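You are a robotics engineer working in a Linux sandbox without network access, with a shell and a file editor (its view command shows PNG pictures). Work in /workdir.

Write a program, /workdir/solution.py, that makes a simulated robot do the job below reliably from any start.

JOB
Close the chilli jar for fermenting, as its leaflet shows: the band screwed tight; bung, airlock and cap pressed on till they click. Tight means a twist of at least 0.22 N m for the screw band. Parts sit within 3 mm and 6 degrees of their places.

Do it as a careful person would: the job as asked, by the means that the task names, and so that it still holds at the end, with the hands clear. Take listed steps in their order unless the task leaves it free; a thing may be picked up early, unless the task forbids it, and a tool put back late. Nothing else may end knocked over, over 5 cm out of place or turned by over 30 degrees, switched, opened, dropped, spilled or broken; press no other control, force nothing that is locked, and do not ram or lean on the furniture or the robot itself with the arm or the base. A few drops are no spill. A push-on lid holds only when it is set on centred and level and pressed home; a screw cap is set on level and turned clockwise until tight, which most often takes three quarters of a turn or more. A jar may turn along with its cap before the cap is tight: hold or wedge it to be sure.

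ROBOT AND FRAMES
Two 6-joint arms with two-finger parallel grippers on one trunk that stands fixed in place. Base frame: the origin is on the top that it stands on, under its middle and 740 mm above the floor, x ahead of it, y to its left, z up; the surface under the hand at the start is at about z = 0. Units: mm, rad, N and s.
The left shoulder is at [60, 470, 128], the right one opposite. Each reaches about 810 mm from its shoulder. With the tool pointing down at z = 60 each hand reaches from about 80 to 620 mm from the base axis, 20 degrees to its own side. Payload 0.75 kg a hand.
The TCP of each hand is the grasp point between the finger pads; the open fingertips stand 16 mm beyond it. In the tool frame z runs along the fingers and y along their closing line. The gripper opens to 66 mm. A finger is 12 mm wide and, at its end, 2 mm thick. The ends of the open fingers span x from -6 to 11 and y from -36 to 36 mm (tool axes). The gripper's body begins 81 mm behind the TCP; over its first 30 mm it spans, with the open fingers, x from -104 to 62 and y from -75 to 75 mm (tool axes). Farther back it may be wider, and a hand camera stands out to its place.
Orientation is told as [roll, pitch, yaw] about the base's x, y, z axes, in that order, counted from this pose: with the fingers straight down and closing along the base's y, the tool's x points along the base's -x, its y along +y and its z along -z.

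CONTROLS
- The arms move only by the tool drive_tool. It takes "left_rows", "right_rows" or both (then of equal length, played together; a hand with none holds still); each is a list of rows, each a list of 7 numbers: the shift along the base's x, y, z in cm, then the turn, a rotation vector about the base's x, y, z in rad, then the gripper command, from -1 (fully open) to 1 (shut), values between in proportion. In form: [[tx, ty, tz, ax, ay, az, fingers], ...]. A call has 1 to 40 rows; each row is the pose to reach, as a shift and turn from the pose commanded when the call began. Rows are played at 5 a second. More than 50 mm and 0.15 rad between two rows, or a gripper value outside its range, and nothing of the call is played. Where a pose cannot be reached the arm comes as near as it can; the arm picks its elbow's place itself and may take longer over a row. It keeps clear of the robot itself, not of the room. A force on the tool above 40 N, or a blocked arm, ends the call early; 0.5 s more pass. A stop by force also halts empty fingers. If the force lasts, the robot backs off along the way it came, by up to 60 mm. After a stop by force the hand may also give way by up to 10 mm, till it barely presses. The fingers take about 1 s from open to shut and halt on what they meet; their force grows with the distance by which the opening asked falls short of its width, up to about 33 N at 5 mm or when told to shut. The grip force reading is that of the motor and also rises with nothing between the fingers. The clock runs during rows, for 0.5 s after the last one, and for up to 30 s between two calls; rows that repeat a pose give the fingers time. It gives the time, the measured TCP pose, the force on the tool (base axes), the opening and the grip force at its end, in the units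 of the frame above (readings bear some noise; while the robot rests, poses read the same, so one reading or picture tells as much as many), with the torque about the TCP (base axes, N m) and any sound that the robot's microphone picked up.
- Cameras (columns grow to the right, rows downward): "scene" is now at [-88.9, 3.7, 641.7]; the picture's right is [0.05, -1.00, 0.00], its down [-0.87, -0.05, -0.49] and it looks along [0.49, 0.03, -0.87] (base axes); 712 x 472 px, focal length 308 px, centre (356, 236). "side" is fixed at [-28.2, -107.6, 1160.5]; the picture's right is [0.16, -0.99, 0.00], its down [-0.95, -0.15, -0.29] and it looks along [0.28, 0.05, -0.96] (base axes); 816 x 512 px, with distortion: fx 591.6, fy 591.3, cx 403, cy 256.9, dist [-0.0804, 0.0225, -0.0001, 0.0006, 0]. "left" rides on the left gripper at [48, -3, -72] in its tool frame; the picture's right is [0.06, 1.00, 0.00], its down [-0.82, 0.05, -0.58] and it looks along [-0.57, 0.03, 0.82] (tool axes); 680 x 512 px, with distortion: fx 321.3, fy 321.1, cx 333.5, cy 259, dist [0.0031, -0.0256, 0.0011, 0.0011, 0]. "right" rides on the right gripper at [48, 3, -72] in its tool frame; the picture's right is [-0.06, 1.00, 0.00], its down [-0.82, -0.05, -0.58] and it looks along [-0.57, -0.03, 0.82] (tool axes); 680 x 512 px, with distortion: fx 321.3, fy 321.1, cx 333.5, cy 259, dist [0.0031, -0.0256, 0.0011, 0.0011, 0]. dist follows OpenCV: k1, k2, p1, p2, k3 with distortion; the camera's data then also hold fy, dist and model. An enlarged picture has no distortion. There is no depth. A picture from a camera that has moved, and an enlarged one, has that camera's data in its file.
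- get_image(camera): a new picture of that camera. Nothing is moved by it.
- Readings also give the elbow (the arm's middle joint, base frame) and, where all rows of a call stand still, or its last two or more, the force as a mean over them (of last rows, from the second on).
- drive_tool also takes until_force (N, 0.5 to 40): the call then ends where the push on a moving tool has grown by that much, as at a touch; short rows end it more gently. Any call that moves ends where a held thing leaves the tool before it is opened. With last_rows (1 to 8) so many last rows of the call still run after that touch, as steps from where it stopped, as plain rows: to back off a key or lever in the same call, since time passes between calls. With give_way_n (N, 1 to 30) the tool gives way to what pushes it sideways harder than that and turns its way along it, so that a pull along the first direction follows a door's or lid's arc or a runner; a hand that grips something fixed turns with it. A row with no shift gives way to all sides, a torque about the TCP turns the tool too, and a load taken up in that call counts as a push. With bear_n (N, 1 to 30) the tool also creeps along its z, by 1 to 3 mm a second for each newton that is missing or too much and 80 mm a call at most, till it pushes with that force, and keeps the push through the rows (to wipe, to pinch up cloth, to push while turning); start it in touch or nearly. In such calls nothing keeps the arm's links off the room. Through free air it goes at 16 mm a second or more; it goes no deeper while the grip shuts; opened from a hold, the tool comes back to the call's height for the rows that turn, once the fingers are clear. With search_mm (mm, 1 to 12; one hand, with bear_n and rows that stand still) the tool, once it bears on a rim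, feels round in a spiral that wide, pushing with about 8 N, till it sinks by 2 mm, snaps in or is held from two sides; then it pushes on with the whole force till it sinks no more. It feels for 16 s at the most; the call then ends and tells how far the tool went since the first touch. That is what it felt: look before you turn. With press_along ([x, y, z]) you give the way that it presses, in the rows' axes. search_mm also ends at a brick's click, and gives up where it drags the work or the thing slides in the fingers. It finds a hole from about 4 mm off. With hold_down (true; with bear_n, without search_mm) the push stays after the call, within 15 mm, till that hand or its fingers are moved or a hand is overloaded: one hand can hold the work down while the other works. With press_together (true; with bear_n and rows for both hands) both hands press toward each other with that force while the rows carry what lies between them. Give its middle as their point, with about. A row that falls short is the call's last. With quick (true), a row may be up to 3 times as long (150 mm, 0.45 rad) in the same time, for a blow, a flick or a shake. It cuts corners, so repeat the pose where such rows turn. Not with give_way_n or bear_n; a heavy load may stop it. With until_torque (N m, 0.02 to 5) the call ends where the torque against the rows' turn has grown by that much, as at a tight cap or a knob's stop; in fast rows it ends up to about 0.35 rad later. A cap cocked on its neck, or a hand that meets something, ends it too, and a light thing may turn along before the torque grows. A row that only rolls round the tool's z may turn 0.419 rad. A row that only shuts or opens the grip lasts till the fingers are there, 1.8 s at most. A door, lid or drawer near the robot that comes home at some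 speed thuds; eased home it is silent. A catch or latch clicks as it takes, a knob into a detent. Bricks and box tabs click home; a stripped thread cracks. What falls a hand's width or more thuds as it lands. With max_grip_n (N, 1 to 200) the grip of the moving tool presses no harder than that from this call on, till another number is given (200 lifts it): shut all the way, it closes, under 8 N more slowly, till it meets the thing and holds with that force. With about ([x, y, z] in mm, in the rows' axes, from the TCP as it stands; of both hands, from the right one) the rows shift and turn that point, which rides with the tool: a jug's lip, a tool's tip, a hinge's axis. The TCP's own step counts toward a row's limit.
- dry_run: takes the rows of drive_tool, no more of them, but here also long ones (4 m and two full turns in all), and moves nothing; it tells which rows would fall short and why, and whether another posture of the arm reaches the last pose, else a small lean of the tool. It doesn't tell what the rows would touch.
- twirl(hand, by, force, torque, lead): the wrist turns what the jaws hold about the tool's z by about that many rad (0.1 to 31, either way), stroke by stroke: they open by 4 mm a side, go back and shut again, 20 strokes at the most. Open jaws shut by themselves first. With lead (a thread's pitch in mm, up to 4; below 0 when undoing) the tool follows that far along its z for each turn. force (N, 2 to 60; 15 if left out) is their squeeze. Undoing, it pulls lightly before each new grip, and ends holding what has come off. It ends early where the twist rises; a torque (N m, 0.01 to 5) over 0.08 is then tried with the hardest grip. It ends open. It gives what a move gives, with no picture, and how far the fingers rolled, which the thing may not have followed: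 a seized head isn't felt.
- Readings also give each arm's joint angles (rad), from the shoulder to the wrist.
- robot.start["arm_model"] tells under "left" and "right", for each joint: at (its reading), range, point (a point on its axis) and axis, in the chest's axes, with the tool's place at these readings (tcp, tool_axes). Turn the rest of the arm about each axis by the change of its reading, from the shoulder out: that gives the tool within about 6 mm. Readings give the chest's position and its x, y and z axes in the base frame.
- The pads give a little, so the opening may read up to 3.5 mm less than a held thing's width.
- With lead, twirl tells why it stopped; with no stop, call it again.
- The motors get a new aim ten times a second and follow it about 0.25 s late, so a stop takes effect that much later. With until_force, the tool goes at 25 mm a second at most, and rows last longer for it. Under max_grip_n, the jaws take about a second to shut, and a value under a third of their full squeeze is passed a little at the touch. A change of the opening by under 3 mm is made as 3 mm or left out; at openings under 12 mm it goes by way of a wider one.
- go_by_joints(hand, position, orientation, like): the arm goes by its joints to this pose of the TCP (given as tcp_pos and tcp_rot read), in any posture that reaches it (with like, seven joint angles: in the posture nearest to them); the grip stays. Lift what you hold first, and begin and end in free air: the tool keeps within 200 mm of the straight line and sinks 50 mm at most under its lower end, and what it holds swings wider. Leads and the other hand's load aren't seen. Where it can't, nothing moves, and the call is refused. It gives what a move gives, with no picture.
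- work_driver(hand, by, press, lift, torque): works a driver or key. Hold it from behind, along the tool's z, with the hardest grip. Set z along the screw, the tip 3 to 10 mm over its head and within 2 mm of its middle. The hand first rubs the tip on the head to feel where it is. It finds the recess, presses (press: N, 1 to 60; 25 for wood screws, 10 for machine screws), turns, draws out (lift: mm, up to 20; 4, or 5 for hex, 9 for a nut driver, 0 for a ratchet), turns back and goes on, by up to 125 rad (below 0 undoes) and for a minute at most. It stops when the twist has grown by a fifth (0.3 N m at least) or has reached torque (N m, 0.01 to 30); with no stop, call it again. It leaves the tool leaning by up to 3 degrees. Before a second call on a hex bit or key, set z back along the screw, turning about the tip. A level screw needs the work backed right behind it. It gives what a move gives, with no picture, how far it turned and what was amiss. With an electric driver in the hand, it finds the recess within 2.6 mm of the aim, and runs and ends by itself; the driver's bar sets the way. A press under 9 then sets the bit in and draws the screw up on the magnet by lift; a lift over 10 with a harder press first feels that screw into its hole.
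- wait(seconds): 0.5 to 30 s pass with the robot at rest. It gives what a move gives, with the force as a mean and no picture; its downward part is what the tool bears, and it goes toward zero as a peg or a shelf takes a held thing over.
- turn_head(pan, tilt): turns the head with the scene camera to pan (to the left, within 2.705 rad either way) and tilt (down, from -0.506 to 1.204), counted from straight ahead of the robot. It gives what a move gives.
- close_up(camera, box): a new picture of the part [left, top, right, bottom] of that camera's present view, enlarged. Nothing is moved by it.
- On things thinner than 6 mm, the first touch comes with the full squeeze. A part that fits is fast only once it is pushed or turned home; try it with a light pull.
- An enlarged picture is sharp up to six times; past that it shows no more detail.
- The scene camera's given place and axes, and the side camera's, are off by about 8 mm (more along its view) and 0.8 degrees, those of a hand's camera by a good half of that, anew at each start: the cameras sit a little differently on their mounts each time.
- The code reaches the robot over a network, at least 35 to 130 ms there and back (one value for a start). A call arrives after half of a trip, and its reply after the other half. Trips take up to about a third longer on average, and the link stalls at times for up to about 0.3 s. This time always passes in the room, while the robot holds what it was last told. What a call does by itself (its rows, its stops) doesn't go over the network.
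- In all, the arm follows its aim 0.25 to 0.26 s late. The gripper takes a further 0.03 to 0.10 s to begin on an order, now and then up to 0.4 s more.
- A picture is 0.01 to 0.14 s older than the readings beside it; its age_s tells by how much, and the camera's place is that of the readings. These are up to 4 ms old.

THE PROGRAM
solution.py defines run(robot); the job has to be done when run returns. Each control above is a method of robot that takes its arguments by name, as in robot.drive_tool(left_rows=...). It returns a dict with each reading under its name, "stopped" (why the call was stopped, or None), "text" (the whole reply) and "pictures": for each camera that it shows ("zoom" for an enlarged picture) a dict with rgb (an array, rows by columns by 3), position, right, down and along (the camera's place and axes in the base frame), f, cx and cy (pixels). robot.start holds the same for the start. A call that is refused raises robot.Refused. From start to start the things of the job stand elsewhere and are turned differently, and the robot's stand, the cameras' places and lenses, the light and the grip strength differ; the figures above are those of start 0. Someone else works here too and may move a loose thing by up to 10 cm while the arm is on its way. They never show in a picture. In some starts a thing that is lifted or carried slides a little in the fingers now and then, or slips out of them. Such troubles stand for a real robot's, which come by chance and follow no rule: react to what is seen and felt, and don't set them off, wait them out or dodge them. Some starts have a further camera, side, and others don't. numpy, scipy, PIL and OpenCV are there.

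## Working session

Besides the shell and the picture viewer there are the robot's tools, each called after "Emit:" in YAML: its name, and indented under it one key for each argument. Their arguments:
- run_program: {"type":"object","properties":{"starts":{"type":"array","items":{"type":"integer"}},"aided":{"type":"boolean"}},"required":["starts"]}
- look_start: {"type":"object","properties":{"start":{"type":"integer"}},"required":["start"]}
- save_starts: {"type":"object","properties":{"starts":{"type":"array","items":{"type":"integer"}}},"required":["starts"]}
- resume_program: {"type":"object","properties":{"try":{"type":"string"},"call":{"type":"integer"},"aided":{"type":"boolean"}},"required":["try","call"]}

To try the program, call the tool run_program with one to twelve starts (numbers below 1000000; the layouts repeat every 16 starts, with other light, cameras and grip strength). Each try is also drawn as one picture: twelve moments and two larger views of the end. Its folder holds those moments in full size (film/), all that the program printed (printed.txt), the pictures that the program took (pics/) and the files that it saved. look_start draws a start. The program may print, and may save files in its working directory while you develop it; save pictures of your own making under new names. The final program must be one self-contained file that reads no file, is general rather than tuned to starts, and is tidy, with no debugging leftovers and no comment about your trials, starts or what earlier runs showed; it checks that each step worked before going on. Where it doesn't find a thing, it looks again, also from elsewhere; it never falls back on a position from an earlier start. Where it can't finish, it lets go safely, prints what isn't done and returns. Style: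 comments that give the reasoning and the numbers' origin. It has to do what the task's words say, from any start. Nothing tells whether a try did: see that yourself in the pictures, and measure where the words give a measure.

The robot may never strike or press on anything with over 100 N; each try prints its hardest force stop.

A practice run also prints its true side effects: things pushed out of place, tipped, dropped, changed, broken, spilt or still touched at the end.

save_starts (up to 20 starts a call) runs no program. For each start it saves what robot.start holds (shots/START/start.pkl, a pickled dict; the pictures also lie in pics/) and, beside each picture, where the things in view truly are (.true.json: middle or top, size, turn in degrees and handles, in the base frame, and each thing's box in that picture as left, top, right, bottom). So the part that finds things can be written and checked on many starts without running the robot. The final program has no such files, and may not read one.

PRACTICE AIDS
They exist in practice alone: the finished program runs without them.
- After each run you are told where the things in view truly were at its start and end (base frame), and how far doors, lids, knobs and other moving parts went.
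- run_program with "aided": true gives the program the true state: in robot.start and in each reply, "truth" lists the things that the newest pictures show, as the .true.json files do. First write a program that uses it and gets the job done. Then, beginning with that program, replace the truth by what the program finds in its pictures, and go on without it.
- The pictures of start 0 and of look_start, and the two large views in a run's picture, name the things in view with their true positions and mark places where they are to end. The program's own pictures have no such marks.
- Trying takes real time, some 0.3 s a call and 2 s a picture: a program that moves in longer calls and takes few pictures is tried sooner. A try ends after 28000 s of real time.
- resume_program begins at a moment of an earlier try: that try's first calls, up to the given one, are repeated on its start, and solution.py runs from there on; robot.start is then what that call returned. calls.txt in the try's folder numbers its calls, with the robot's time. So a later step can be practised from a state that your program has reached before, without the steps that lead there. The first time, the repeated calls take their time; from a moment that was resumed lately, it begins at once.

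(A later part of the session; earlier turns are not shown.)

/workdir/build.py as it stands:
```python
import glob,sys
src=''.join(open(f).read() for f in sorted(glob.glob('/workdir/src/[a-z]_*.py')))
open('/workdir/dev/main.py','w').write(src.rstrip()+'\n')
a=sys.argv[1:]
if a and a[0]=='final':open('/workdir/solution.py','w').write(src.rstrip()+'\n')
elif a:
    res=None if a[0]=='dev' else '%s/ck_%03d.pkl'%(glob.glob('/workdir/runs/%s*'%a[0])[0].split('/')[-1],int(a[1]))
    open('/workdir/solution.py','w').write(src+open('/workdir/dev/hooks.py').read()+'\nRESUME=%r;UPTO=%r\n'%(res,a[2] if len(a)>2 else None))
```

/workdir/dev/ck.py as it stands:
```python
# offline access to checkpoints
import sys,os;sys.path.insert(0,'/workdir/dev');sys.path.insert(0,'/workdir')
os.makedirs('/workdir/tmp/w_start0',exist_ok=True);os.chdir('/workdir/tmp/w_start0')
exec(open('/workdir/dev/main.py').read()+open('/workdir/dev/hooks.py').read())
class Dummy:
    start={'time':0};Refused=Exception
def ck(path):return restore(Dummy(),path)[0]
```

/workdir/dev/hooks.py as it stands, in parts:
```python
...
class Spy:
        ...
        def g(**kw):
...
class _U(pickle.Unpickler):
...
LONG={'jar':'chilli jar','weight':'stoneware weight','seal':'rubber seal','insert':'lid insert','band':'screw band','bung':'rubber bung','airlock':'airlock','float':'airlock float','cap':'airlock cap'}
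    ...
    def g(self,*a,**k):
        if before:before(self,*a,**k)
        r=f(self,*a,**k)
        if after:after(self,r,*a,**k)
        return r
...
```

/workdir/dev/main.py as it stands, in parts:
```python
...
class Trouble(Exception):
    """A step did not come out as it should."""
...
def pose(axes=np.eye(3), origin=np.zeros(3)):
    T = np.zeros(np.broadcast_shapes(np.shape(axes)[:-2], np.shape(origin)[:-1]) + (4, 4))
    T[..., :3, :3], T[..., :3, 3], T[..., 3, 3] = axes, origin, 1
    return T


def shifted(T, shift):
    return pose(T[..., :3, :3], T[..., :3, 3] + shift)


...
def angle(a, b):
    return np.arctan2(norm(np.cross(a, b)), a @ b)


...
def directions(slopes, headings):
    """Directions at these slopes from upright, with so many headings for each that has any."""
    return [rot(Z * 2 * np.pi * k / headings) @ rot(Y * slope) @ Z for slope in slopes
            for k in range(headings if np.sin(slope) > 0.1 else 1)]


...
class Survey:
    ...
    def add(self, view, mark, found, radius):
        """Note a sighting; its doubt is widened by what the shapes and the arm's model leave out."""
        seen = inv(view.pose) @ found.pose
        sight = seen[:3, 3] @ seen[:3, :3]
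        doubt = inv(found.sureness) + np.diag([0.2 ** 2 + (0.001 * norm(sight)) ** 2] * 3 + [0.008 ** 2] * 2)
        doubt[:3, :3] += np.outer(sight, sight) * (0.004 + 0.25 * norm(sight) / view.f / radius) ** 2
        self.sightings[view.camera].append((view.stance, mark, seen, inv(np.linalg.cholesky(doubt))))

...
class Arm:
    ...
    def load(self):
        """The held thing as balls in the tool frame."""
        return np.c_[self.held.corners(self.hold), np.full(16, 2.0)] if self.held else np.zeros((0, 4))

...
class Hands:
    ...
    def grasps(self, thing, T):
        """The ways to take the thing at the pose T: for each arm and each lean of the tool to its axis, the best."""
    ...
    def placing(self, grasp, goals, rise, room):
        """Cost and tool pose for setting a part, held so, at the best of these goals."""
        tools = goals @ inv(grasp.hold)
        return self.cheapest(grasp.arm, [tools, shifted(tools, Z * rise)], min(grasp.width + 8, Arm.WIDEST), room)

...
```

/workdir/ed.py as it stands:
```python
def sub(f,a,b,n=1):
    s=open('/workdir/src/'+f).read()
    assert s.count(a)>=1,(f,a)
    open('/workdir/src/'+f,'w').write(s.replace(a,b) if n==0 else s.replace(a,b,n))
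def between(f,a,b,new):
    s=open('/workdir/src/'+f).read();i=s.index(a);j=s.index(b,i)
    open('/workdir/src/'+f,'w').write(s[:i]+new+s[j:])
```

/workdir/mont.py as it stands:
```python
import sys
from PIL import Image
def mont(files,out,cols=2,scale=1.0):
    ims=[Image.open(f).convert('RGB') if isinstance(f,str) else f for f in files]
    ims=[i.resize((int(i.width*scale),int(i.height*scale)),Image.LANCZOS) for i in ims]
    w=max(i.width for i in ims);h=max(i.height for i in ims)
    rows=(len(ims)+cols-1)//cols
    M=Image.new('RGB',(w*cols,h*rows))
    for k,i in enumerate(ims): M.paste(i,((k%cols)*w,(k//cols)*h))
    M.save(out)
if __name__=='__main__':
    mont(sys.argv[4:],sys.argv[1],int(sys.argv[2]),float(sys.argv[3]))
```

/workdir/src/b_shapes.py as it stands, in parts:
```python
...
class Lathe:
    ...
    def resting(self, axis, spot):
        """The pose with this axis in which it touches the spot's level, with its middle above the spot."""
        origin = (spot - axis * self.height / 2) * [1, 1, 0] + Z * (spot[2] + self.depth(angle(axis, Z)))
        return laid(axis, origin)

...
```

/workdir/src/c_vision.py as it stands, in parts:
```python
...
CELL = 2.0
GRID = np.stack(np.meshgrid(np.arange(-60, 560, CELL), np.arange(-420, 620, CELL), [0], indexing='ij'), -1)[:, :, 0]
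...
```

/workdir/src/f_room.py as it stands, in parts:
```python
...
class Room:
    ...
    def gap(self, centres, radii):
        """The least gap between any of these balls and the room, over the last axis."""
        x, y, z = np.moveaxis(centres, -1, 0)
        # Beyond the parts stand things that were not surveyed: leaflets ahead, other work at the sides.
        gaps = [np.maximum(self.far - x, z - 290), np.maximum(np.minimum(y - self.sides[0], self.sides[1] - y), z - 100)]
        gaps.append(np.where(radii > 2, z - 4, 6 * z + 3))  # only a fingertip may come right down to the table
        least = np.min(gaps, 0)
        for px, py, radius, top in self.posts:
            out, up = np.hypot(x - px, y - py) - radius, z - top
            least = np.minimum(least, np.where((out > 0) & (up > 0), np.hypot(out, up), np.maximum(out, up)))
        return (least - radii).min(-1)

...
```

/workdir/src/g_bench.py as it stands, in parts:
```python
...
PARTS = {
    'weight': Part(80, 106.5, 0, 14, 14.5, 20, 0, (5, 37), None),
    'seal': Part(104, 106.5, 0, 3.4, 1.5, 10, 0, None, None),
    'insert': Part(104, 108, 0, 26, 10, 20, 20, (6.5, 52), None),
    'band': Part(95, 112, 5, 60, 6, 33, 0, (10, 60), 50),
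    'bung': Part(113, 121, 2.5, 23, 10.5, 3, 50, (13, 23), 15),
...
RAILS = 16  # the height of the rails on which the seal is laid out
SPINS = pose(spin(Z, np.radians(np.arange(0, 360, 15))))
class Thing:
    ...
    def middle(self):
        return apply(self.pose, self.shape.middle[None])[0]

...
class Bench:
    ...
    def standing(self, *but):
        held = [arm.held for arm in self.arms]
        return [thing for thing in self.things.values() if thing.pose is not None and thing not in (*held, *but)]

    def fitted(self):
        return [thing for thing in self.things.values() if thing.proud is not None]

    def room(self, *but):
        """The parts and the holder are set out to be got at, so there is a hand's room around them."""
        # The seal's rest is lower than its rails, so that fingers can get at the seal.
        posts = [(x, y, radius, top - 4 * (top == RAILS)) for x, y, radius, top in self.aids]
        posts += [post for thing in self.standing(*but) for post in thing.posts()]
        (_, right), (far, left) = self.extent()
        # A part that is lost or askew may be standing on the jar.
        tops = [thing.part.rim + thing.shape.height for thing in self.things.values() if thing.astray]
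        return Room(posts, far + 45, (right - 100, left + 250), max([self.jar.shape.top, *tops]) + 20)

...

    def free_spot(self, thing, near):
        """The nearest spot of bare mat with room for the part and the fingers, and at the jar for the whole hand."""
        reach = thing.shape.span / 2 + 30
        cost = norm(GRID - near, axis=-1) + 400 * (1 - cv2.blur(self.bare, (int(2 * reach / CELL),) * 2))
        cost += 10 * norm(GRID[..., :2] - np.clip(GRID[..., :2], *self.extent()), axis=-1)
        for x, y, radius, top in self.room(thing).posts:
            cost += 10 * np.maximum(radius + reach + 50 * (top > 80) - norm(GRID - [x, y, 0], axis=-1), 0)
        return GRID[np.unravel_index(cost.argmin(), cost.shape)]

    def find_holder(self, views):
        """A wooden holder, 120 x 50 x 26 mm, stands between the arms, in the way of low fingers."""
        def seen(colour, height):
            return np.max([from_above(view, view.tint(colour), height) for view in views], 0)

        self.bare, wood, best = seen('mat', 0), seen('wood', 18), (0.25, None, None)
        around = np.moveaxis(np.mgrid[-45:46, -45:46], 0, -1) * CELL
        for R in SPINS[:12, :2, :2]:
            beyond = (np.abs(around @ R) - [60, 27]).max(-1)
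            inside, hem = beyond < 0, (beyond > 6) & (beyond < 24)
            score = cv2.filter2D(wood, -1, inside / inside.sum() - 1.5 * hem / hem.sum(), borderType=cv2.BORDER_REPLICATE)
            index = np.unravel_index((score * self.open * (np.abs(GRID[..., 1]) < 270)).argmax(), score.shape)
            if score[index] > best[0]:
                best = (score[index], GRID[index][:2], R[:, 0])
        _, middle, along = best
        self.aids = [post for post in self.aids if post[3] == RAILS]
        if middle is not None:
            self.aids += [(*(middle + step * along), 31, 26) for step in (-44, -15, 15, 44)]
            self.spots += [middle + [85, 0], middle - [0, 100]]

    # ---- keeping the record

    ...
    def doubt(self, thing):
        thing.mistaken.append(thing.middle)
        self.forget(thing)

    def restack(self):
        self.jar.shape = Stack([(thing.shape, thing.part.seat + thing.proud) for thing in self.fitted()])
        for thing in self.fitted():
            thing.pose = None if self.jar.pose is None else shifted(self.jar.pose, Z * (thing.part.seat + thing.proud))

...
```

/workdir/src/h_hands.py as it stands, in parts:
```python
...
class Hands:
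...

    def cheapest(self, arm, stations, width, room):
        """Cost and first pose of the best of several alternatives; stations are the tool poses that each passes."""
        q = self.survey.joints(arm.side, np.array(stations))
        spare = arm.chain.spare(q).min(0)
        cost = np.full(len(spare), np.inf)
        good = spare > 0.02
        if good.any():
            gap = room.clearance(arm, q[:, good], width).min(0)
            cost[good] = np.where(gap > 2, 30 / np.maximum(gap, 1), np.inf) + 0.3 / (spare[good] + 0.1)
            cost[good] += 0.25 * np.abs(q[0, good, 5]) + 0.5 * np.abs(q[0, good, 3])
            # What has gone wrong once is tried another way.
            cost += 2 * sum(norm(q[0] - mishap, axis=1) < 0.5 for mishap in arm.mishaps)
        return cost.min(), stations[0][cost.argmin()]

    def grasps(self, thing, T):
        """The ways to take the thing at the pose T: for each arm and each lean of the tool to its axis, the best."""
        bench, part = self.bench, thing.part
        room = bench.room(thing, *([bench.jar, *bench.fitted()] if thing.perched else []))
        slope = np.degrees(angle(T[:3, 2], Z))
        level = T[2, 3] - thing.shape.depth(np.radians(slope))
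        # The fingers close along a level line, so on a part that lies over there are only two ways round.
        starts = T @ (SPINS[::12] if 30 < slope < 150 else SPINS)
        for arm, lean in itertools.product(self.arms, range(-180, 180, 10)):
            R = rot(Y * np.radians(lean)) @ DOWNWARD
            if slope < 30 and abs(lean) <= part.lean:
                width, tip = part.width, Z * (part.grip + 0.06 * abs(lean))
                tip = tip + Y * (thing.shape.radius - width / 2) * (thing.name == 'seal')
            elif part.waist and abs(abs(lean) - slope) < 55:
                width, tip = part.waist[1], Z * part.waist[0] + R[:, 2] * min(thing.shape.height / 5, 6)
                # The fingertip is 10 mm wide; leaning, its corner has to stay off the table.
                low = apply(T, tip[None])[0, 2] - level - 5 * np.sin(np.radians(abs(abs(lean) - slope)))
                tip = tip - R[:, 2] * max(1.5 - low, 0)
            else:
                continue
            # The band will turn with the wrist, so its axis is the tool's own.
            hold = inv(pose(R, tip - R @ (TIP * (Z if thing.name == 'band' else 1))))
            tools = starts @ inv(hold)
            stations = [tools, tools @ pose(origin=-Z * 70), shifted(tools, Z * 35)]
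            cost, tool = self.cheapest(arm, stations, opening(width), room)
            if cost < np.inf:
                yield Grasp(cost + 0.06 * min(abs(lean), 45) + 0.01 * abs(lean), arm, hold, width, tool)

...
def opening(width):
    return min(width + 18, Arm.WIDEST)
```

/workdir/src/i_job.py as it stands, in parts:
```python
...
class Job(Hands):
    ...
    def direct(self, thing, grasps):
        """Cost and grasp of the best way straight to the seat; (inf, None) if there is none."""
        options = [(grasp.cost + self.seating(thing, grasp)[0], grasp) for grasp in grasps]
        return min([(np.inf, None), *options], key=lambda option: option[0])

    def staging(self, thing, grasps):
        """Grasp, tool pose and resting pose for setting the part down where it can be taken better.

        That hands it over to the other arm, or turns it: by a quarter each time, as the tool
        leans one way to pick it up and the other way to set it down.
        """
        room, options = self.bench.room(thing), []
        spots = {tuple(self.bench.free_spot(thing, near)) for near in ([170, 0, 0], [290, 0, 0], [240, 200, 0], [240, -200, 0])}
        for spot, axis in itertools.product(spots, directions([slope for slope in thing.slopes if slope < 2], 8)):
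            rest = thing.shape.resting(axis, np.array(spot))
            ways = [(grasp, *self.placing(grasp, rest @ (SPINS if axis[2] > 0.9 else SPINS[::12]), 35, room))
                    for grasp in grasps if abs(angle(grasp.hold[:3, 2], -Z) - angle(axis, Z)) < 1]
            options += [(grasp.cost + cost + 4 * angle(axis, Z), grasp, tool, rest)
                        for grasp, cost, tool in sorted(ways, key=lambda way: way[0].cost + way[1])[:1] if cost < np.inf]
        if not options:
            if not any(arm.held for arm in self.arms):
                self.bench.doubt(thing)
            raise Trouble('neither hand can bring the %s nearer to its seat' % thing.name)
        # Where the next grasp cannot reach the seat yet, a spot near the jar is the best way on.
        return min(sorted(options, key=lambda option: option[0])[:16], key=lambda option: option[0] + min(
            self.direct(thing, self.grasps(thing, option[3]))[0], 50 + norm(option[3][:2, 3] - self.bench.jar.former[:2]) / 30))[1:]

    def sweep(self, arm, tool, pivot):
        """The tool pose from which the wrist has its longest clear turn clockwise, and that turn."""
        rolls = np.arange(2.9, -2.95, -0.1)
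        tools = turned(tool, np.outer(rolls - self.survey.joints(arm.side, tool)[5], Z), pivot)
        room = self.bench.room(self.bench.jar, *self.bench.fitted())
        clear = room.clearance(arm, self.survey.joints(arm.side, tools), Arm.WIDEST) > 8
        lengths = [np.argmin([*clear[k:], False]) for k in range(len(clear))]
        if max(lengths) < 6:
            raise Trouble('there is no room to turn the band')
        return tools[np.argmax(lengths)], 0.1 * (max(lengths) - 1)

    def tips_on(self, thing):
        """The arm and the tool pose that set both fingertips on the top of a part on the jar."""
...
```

View /workdir/tmp/a.png

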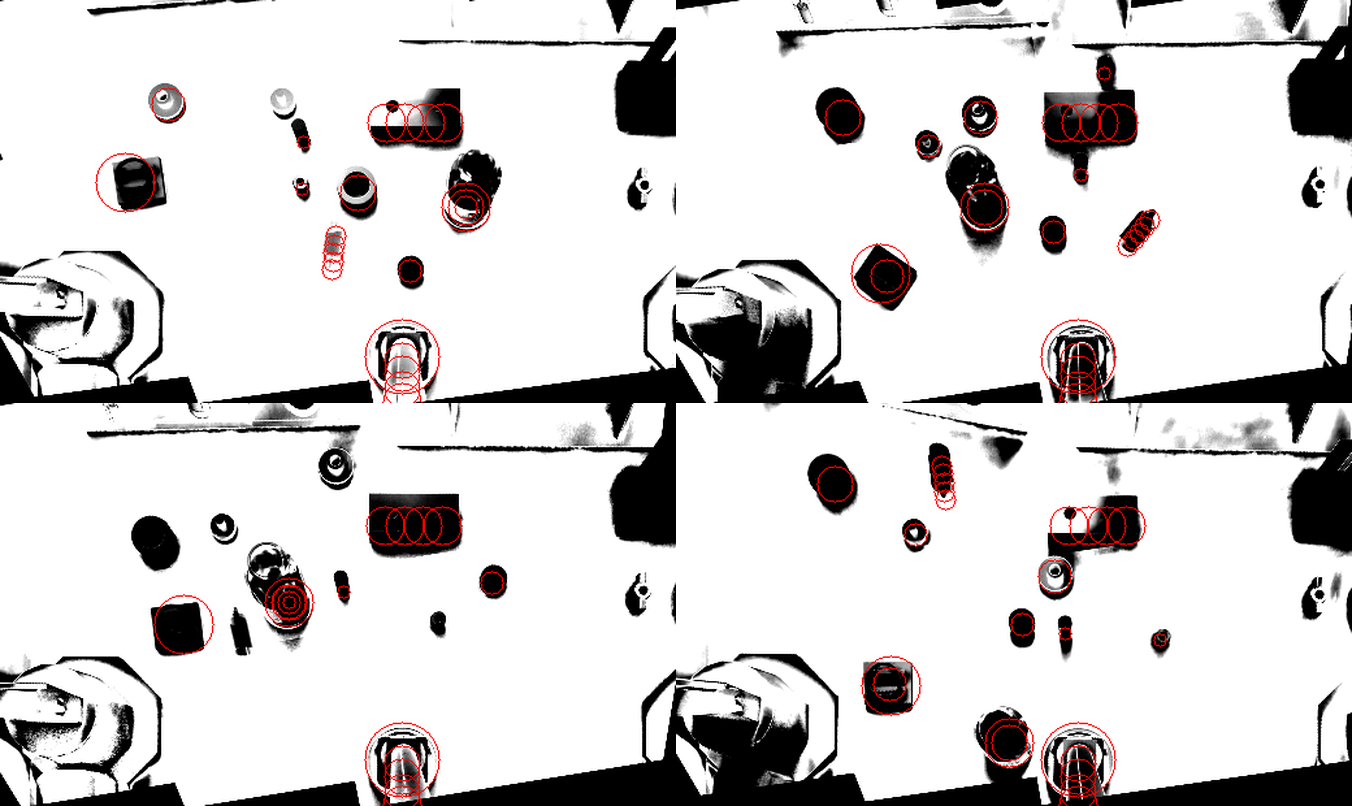

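```bash
cd /workdir && cat > tmp/e.py <<'E'
from ed import *
between('g_bench.py',"    def free_spot(self, thing, near):","    def find_holder(",'''    def free_spots(self, thing):
        """The roomiest spot of bare mat for the part in each patch between the arms, and in one before each arm."""
        reach = thing.shape.span / 2
        # Beside the jar there has to be room for the hand's body, too.
        gap = np.min([norm(GRID - [x, y, 0], axis=-1) - radius - 20 * (top > 80) for x, y, radius, top in self.room(thing).posts], 0)
        gap = np.minimum(gap - reach, 40) - 100 * (1 - cv2.blur(self.bare, (int(2 * reach / CELL) + 10,) * 2))
        for near in [*itertools.product((110, 180, 250, 320), (-70, 0, 70)), (240, 200), (240, -200)]:
            off = np.abs(GRID[..., :2] - near).max(-1)
            best = np.unravel_index(np.where(off < 35, gap - off / 5, -np.inf).argmax(), gap.shape)
            if gap[best] > 8:
                yield GRID[best], gap[best]

''')
sub('g_bench.py',"""        self.aids = [post for post in self.aids if post[3] == RAILS]
""","""        self.aids = [post for post in self.aids if post[3] == RAILS]
        for thing in self.standing():
            self.bare[norm((GRID - thing.middle)[..., :2], axis=-1) < thing.shape.span / 2 + 10] = 1  # once it is gone
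            if thing.level == RAILS and thing.name == 'seal':
                self.aids = [(*thing.middle[:2], 46, RAILS)]
""")
between('i_job.py',"        room, options = self.bench.room(thing), []\n        spots","    def sweep(",'''        room, options = self.bench.room(thing), []
        for spot, gap in self.bench.free_spots(thing):
            ways = []
            for axis in directions([slope for slope in thing.slopes if slope < 2], 8):
                rest = thing.shape.resting(axis, spot)
                for grasp in grasps:
                    if abs(angle(grasp.hold[:3, 2], -Z) - angle(axis, Z)) < 1:
                        cost, tool = self.placing(grasp, rest @ (SPINS if axis[2] > 0.9 else SPINS[::12]), 35, room)
                        ways.append((grasp.cost + cost + 4 * angle(axis, Z) + 30 / gap, grasp, tool, rest))
            # For each way of resting only the best grasp counts, and only the three best ways are followed up.
            ways = {id(way[3]): way for way in sorted(ways, key=lambda way: -way[0]) if way[0] < np.inf}
            for cost, *way in sorted(ways.values(), key=lambda way: way[0])[:3]:
                # Where the next grasp cannot reach the seat yet, a spot near the jar is the best way on.
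                onward = self.direct(thing, self.grasps(thing, way[2]))[0]
                options.append((cost + min(onward, 50 + norm(spot - self.bench.jar.former) / 30), *way))
        if not options:
            if not any(arm.held for arm in self.arms):
                self.bench.doubt(thing)
            raise Trouble('neither hand can bring the %s nearer to its seat' % thing.name)
        return min(options, key=lambda option: option[0])[1:]

''')
E
PYTHONPATH=. python3 tmp/e.py; python3 build.py; cat > dev/p2.py <<'E'
# planning only, on true layouts (optionally shaken)
exec(open('/workdir/dev/ck.py').read())
def setup(s,rng=None):
    j=ck('030_start55/ck_149.pkl');b=j.bench
    t={x['name']:x for x in json.load(open(f'/workdir/shots/{s%16}/pics/000_scene.true.json'))['things']}
    hy={1:-15}.get(s,-15);dy=0
    hy={-425:-15,-375:35,-475:-65}[min(x['centre'][1] for x in json.load(open(f'/workdir/shots/{s%16}/pics/000_scene.true.json'))['things'] if 'stave' in x['name'])] if s not in(2,7,8,9,10) else -15
    for a in j.arms:a.held=None;a.mishaps=[]
    for th in b.things.values():th.proud=None;th.home=False;th.mark=None;th.carried=False
    b.aids=[(370,hy+k,31,26) for k in(-44,-15,15,44)];b.spots=[np.array([455,hy]),np.array([370,hy-100])];b.bare=np.ones_like(b.bare)
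    for n,th in b.things.items():
        x=t[LONG[n]];a,y=np.radians(x['tilt']),np.radians(x['yaw'])+np.pi
        th.level=round(x['foot_top_z'][0]);th.pose=th.shape.resting(np.array([np.sin(a)*np.cos(y),np.sin(a)*np.sin(y),np.cos(a)]).round(9),np.array([*x['centre'][:2],th.level],float));th.former=th.middle*[1,1,0]
        b.spots.append(th.middle[:2])
        if n=='seal':b.aids.append((*th.middle[:2],46,RAILS))
    b.restack();return j
def shove(j,th,rng):
    b=j.bench
    for k in range(200):
        a=rng.uniform(0,7);d=rng.uniform(40,100)*np.array([np.cos(a),np.sin(a),0]);m=th.middle+d
        if min(norm(m[:2]-[x,y])-r for x,y,r,_ in b.room(th,*b.fitted()).posts)>th.shape.span/2*(.6 if th is b.jar else 1)+25 and 30<m[0]<470 and -240<m[1]<460 and norm(m[:2]-[60,470])>170:
            th.pose=shifted(th.pose,d-Z*th.level);th.level=0;th.former=th.middle*[1,1,0];b.restack();return
def plan(j):
    b=j.bench;out=[]
    for n in PARTS:
        th=b.things[n];o=n[:4]+':'
        for k in range(5):
            gs=list(j.grasps(th,th.pose));c,g=j.direct(th,gs)
            if g:o+=f'{g.arm.side[0].upper()}{np.degrees(np.arcsin(g.hold[0,2])):.0f}/{c:.0f}';break
            try:g,tool,rest=j.staging(th,gs)
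            except Trouble as e:o+='STUCK';th.pose=pose();break
            th.pose=rest;th.level=0;o+=f'{g.arm.side[0]}({rest[0,3]:.0f},{rest[1,3]:.0f},{rest[2,2]:.0f})'
        else:o+='LOOP'
        th.proud=0;b.restack()
        try:
            arm,tool=j.tips_on(th)
            if n=='band':o+=f' sw{j.sweep(arm,tool,tool[:3,3])[1]:.1f}'
        except Trouble:o+=' NOTOP'
        out.append(o)
    return ' '.join(out)
if __name__=='__main__':
    for s in map(int,sys.argv[1:]):
        t0=time.time();j=setup(s)
        if s>=16:
            rng=np.random.default_rng(s);shove(j,j.bench.jar,rng);shove(j,j.bench.things[rng.choice(list(PARTS))],rng)
        print(s,j.bench.jar.former[:2].round(),plan(j),f'{time.time()-t0:.0f}s',flush=True)
E
(python3 dev/p2.py 0 2 4 6 8 10 12 14 > tmp/o1 2>&1 & python3 dev/p2.py 1 3 5 7 9 11 13 15 > tmp/o2 2>&1; wait); cat tmp/o1 tmp/o2 | sort -n
```

```text
0 [244. 145.] weig:L-0/2 seal:L-0/7 inse:L-0/2 band:L-0/2 sw5.8 bung:L30/8 airl:L60/7 floa:L-0/3 cap:L10/4 1s
1 [191.  40.] weig:L-0/4 seal:L-0/7 inse:L-0/2 band:L-0/2 sw5.8 bung:l(276,238,0)L60/9 airl:R50/10 floa:L-0/2 cap:L-20/4 3s
2 [246. 176.] weig:L-0/2 seal:L-0/7 inse:L20/6 band:L-0/2 sw5.8 bung:L-10/3 airl:L40/8 floa:L10/4 cap:L30/6 1s
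3 [139.  13.] weig:L-0/2 seal:L-0/7 inse:L-0/3 band:L-0/3 sw5.8 bung:L-0/2 airl:R70/8 floa:L-10/3 cap:L30/6 1s
4 [148.  17.] weig:L-0/2 seal:L-0/7 inse:L-0/3 band:L-0/2 sw5.8 bung:L20/5 airl:R90/9 floa:L-0/3 cap:L20/5 1s
5 [ 35. 105.] weig:L-0/4 seal:L-0/7 inse:L-0/4 band:L10/6 sw0.9 bung:L-20/5 airl:L80/18 floa:L-0/3 cap:L-0/4 1s
6 [230. 118.] weig:L-0/3 seal:L-0/6 inse:L-0/2 band:L-0/2 sw5.8 bung:L-0/3 airl:L80/13 floa:L-0/2 cap:L-0/3 1s
7 [239. -95.] weig:l(186,38,1)R-0/3 seal:l(106,52,1)R-0/4 inse:L-20/5 band:R-10/4 sw5.8 bung:L-20/5 airl:L60/7 floa:L30/6 cap:R-0/3 4s
8 [ 121. -122.] weig:l(218,-16,1)R-0/2 seal:l(180,0,1)R-0/4 inse:R-10/4 band:l(172,62,1)R-0/3 sw5.8 bung:R-0/3 airl:L70/7 floa:R-0/2 cap:R-20/4 11s
9 [298. 150.] weig:L-0/4 seal:L-0/7 inse:L-0/3 band:L-0/6 sw5.8 bung:R40/11 airl:L80/13 floa:L-0/2 cap:L-10/3 1s
10 [350. 147.] weig:L-0/2 seal:L-0/7 inse:L-0/3 band:l(172,78,1)L-0/2 sw5.8 bung:L20/7 airl:l(207,187,0)L50/7 floa:L-0/3 cap:L-0/3 13s
11 [218. 196.] weig:L-0/4 seal:L-0/7 inse:L-10/3 band:L10/4 sw5.8 bung:L30/6 airl:R70/7 floa:L-0/3 cap:r(180,0,1)L-0/2 8s
12 [197. 215.] weig:L-0/5 seal:L-0/7 inse:L-0/2 band:L-0/2 sw5.8 bung:L20/5 airl:L80/11 floa:L10/4 cap:L-20/5 1s
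13 [ 71. 123.] weig:L-0/2 seal:L-0/7 inse:L-0/2 band:L-0/3 sw5.8 bung:L-0/2 airl:R60/7 floa:L-20/4 cap:L-0/3 1s
14 [177. 111.] weig:L-0/2 seal:L-0/7 inse:L-0/3 band:L-0/2 sw5.8 bung:L-0/2 airl:STUCK floa:L10/4 cap:R30/6 2s
15 [216. 168.] weig:r(180,0,1)L-0/2 seal:L-0/7 inse:L-0/2 band:L-0/2 sw5.8 bung:L40/9 airl:STUCK floa:L20/5 cap:L40/10 5s
```

```bash
cd /workdir && python3 mont.py tmp/a.png 2 1.3 shots/14/pics/000_scene.png shots/15/pics/000_scene.png; python3 - <<'E'
import json,glob
seen=set()
for f in sorted(glob.glob('/workdir/shots/*/pics/*.true.json')):
    for x in json.load(open(f))['things']:
        if x['centre'][0]>480 or 'leaf' in x['name']:
            k=(x['name'],tuple(x['size']))
            if k not in seen:seen.add(k);print(f.split('/')[3],{a:b for a,b in x.items() if a!='box'})
E
```

```text
0 {'name': 'fermenting jar leaflet', 'centre': [614.0, 255.0, 133.0], 'size': [420.0, 193.0, 265.0], 'yaw': -89.0, 'tilt': 0, 'foot_top_z': [0.0, 265.0]}
10 {'name': 'coffee tower leaflet', 'centre': [586.0, -200.0, 133.0], 'size': [420.0, 193.0, 265.0], 'yaw': 90.0, 'tilt': 0, 'foot_top_z': [0.0, 265.0]}
```

View /workdir/tmp/a.png

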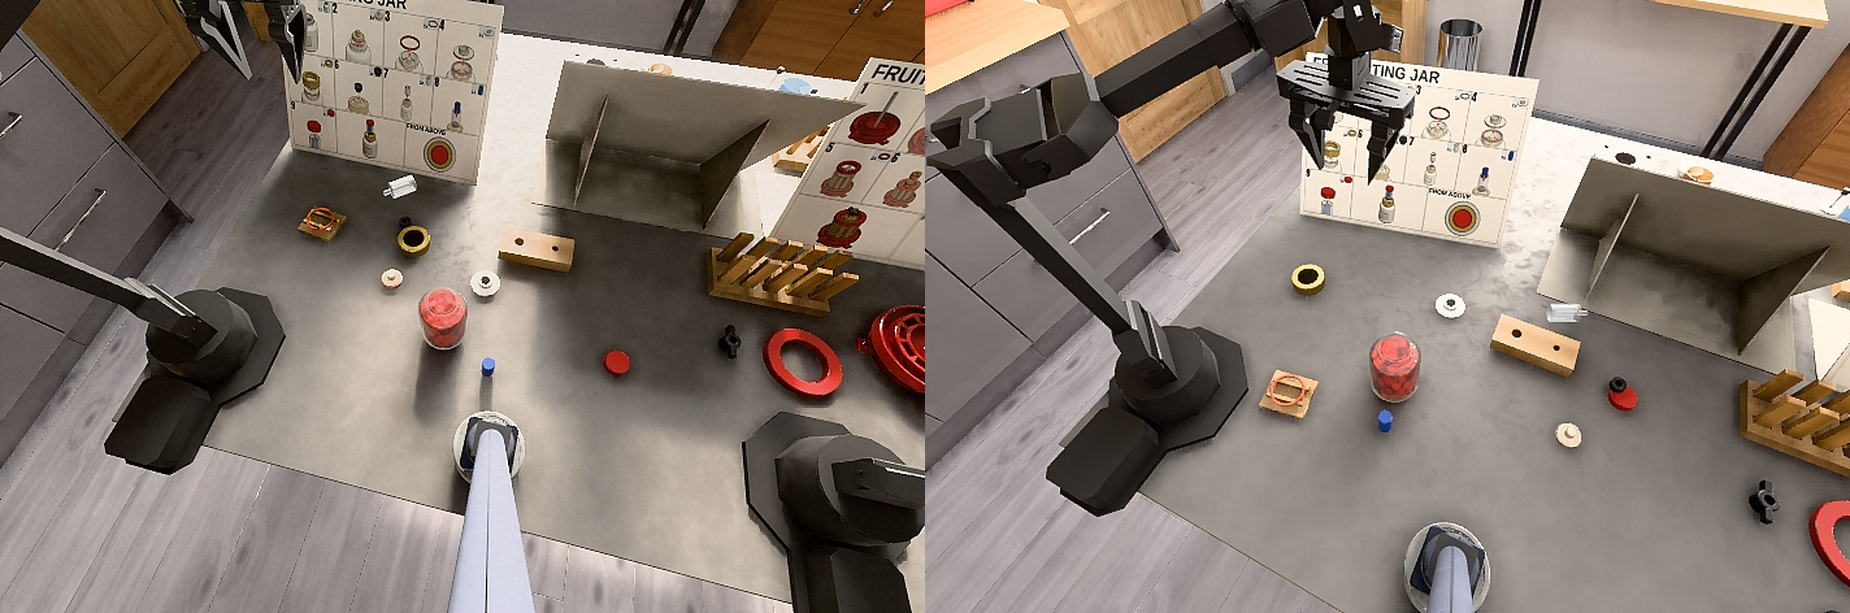

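```bash
cd /workdir && python3 - <<'E'
import json,glob
for s in range(16):
    L={};far=0
    for f in sorted(glob.glob(f'/workdir/shots/{s}/pics/*.true.json')):
        for x in json.load(open(f))['things']:
            if 'leaf' in x['name']:L[x['name'][:6]]=(x['centre'][0]-96,x['centre'][1],x['yaw'])
            elif any(k in x['name'] for k in('jar','weight','seal','insert','band','bung','airlock')):far=max(far,x['centre'][0])
    print(s,far,L)
E
python3 mont.py tmp/a.png 2 1.1 $(ls shots/*/pics/000_side.png | head -2)
```

```text
0 447.0 {'fermen': (518.0, 255.0, -89.0)}
1 450.0 {}
2 455.0 {'fermen': (513.0, 279.0, -88.0), 'coffee': (490.0, -200.0, 90.0)}
3 461.0 {}
4 405.0 {}
5 433.0 {}
6 360.0 {'fermen': (463.0, 313.0, -98.0)}
7 393.0 {'coffee': (490.0, -200.0, 90.0), 'fermen': (548.0, 286.0, -85.0)}
8 370.0 {'coffee': (490.0, -200.0, 90.0)}
9 413.0 {'fermen': (540.0, 280.0, -76.0), 'coffee': (490.0, -200.0, 90.0)}
10 467.0 {'coffee': (490.0, -200.0, 90.0), 'fermen': (550.0, 301.0, -88.0)}
11 458.0 {}
12 437.0 {}
13 358.0 {}
14 452.0 {}
15 457.0 {}
```

View /workdir/tmp/a.png

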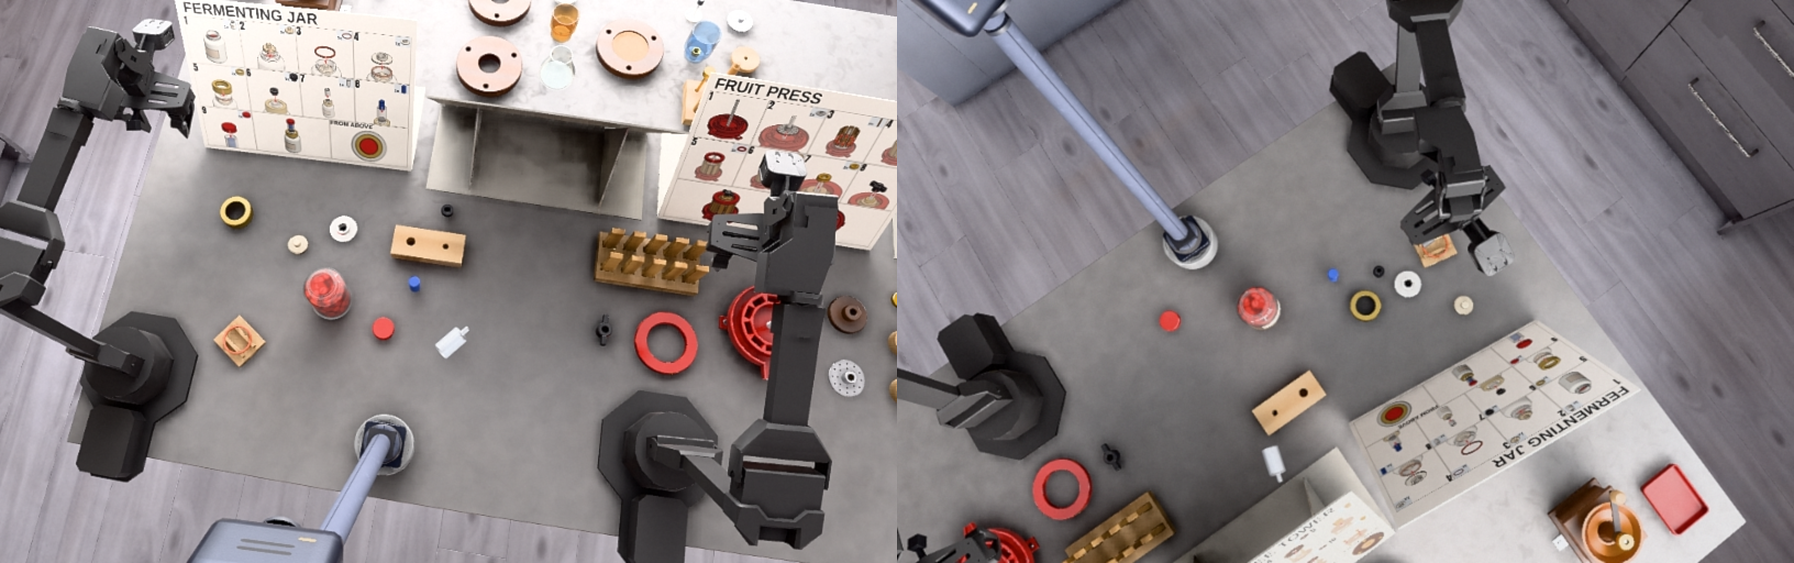

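```bash
cd /workdir && cat > tmp/e.py <<'E'
from ed import *
sub('f_room.py',"""        # Beyond the parts stand things that were not surveyed: leaflets ahead, other work at the sides.
        gaps = [np.maximum(self.far - x, z - 290), np.maximum(np.minimum(y - self.sides[0], self.sides[1] - y), z - 100)]
""","""        # Beyond the parts stand things that were not surveyed: leaflets ahead, which lean back, and other work at the sides.
        gaps = [np.maximum(self.far + np.minimum(0.45 * z, 45) - x, z - 290),
                np.maximum(np.minimum(y - self.sides[0], self.sides[1] - y), z - 100)]
""")
sub('g_bench.py',"far + 45,","far + 40,")
E
PYTHONPATH=. python3 tmp/e.py; python3 build.py; (python3 dev/p2.py 14 10 $(seq 16 2 62) > tmp/o1 2>&1 & python3 dev/p2.py 15 1 $(seq 17 2 63) > tmp/o2 2>&1; wait); cat tmp/o1 tmp/o2 | sort -n | sed -E 's/ (weig|seal|inse|band|bung|airl|floa|cap):[LR]-?[0-9]+\/[0-9]\b//g; s/ sw5.8//'
```

```text
                     ~~~~~^^^
                     ~~~~~^^^
       ~~~~~~~~~~~~~~~~~~~~~~~~~~~^^^^^^^^^^^^^^^^^^^^^^^^^^^^^^^^^^^^^^^^^^^^^^^^^^^^^^^^^^^^^^^^^^^^^^^^^^^^^^^^^^^^^^^^^^^^^^^^^^^^^^^^^^^^^^^^^^^^^^^^^^^^^^^^^^^
       ~~~~~~~~~~~~~~~~~~~~~~~~~~~^^^^^^^^^^^^^^^^^^^^^^^^^^^^^^^^^^^^^^^^^^^^^^^^^^^^^^^^^^^^^^^^^^^^^^^^^^^^^^^^^^^^^^^^^^^^^^^^^^^^^^^^^^^^^^^^^^^^^^^^^^^^^^^^^^^
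    hy={-425:-15,-375:35,-475:-65}[min(x['centre'][1] for x in json.load(open(f'/workdir/shots/{s%16}/pics/000_scene.true.json'))['things'] if 'stave' in x['name'])] if s not in(2,7,8,9,10) else -15
    hy={-425:-15,-375:35,-475:-65}[min(x['centre'][1] for x in json.load(open(f'/workdir/shots/{s%16}/pics/000_scene.true.json'))['things'] if 'stave' in x['name'])] if s not in(2,7,8,9,10) else -15
    t0=time.time();j=setup(s)
    t0=time.time();j=setup(s)
  File "/workdir/dev/p2.py", line 43, in <module>
  File "/workdir/dev/p2.py", line 43, in <module>
  File "/workdir/dev/p2.py", line 7, in setup
  File "/workdir/dev/p2.py", line 7, in setup
KeyError: -349.0
KeyError: -349.0
Traceback (most recent call last):
Traceback (most recent call last):
1 [191.  40.] bung:l(276,238,0)L60/9 3s
10 [350. 147.] airl:l(207,187,0)L50/7 7s
14 [177. 111.] airl:l(281,197,0)L80/7 6s
15 [216. 168.] weig:r(180,0,1)L-0/2 airl:L50/11 cap:L40/10 5s
16 [191. 166.] 1s
17 [237.  22.] bung:l(276,238,0)L60/9 4s
19 [124.  54.] 1s
21 [108. 138.] 1s
```

```bash
cd /workdir && sed -i 's/if s not in(2,7,8,9,10)/if s%16 not in(2,7,8,9,10)/' dev/p2.py; (python3 dev/p2.py $(seq 18 2 94) > tmp/o1 2>&1 & python3 dev/p2.py $(seq 23 2 95) > tmp/o2 2>&1; wait); cat tmp/o1 tmp/o2 | sort -n | sed -E 's/ (weig|seal|inse|band|bung|airl|floa|cap):[LR]-?[0-9]+\/1?[0-9]\b//g; s/ sw5.8//; s/ +/ /g' | grep -v -E '\] [0-9]+s$'
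```

```text
22 [211. 79.] airl:l(244,177,0)L70/7 5s
23 [ 250. -173.] weig:l(232,-18,1)R-0/3 seal:l(228,-22,1)R-0/4 inse:l(228,-22,1)R-0/3 9s
24 [ 76. -176.] weig:l(180,0,1)R-0/2 seal:l(132,-22,1)R-0/4 band:l(180,0,1)R-0/3 12s
26 [424. 185.] sw2.5 1s
29 [128. 43.] airl:STUCK 2s
30 [172. 177.] airl:l(265,77,0)L60/7 7s
31 [260. 170.] weig:r(180,0,1)L-0/2 5s
32 [192. 174.] airl:r(267,-99,0)L70/7 5s
33 [246. 44.] bung:l(276,238,0)L60/9 3s
34 [338. 179.] weig:l(180,70,1)L-0/2 4s
36 [153. -53.] weig:l(108,68,1)R-0/3 5s
39 [ 172. -121.] weig:l(286,-16,1)R-0/2 seal:l(272,-24,1)R-0/4 5s
40 [ 153. -197.] weig:l(180,0,1)R-0/4 seal:l(132,-22,1)R-0/4 band:l(180,0,1)R-0/4 12s
42 [428. 207.] sw2.4 1s
45 [123. 51.] airl:STUCK 2s
46 [151. 184.] airl:l(311,123,0)L70/7 7s
47 [255. 92.] weig:r(128,-18,1)L-0/2 5s
49 [129. 83.] weig:l(300,90,1)L-0/2 bung:l(241,-70,0)R60/8 8s
55 [241. -41.] weig:l(106,52,1)R-0/3 4s
56 [ 136. -160.] weig:l(128,-18,1)R-0/2 seal:l(146,-34,1)R-0/4 band:l(116,76,1)R-0/3 13s
58 [395. 130.] bung:r(180,70,1)L-0/2 7s
62 [181. 169.] weig:l(186,-8,1)L-0/2 airl:l(227,-23,0)L70/7 11s
63 [230. 237.] weig:r(180,0,1)L-0/2 6s
65 [258. 63.] bung:l(241,-70,0)R60/8 4s
66 [326. 191.] weig:l(180,70,1)L-0/2 5s
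68 [148. -61.] weig:l(108,68,1)R-0/3 4s
72 [ 158. -138.] weig:l(144,36,1)R-0/2 seal:l(180,0,1)R-0/4 band:l(138,20,1)R-0/2 11s
74 [421. 145.] sw2.6 1s
77 [123. 72.] airl:STUCK 2s
78 [ 84. 131.] airl:l(263,177,0)L80/7 6s
79 [260. 175.] weig:r(180,0,1)L-0/2 cap:r(110,70,1)L-0/2 14s
81 [139. 45.] bung:l(286,-7,0)R60/8 airl:STUCK 4s
84 [186. -69.] weig:l(110,70,1)R-0/3 airl:STUCK 5s
86 [210. 72.] airl:l(242,169,0)L70/7 4s
87 [ 182. -161.] weig:l(232,-18,1)R-0/2 seal:l(228,-22,1)R-0/4 inse:l(228,-22,1)R-0/2 9s
90 [389. 128.] bung:r(180,70,1)L-0/2 6s
91 [148. 222.] cap:r(180,0,1)L-0/2 8s
92 [175. 176.] airl:r(285,-79,0)L70/6 7s
93 [96. 89.] sw3.2 1s
94 [168. 198.] weig:l(230,50,1)L-0/2 airl:l(311,123,0)L70/7 10s
95 [215. 231.] weig:r(180,0,1)L-0/2 5s
```

```bash
cd /workdir && cat > tmp/e.py <<'E'
from ed import *
sub('h_hands.py',"""    def cheapest(self, arm, stations, width, room):""","""    def cheapest(self, arm, stations, width, room, handicap=0):""")
sub('h_hands.py',"""            cost += 2 * sum(""","""            cost += handicap + 2 * sum(""")
sub('h_hands.py',"""        # The fingers close along a level line, so on a part that lies over there are only two ways round.
        starts = T @ (SPINS[::12] if 30 < slope < 150 else SPINS)
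""","""        # The fingers close along a level line, or 15 degrees off it if the hand is in a tight spot.
        slant = np.abs((T @ SPINS)[:, 2, 1])
        starts, handicap = (T @ SPINS)[slant < 0.3], 15 * slant[slant < 0.3]
""")
sub('h_hands.py',"self.cheapest(arm, stations, opening(width), room)","self.cheapest(arm, stations, opening(width), room, handicap)")
E
PYTHONPATH=. python3 tmp/e.py; python3 build.py; (python3 dev/p2.py 29 45 77 14 15 0 > tmp/o1 2>&1 & python3 dev/p2.py 81 84 1 5 > tmp/o2 2>&1; wait); cat tmp/o1 tmp/o2 | sort -n | sed -E 's/ (weig|seal|inse|band|bung|floa|cap):[LR]-?[0-9]+\/1?[0-9]\b//g; s/ sw5.8//; s/ +/ /g'
```

```text
0 [244. 145.] airl:L60/7 1s
1 [191. 40.] bung:l(276,238,0)L60/9 airl:R60/8 3s
5 [ 35. 105.] sw0.9 airl:L90/8 1s
14 [177. 111.] airl:L80/17 1s
15 [216. 168.] weig:r(180,0,1)L-0/2 airl:L50/11 5s
29 [128. 43.] airl:R50/13 1s
45 [123. 51.] airl:R50/12 1s
77 [123. 72.] airl:R50/12 1s
81 [139. 45.] bung:l(286,-7,0)R60/8 airl:R70/12 4s
84 [186. -69.] weig:l(110,70,1)R-0/3 airl:R90/14 4s
```

```bash
cd /workdir
python3 build.py dev && python3 -c "import ast;ast.parse(open('solution.py').read())"
```

```text
(no output)
```

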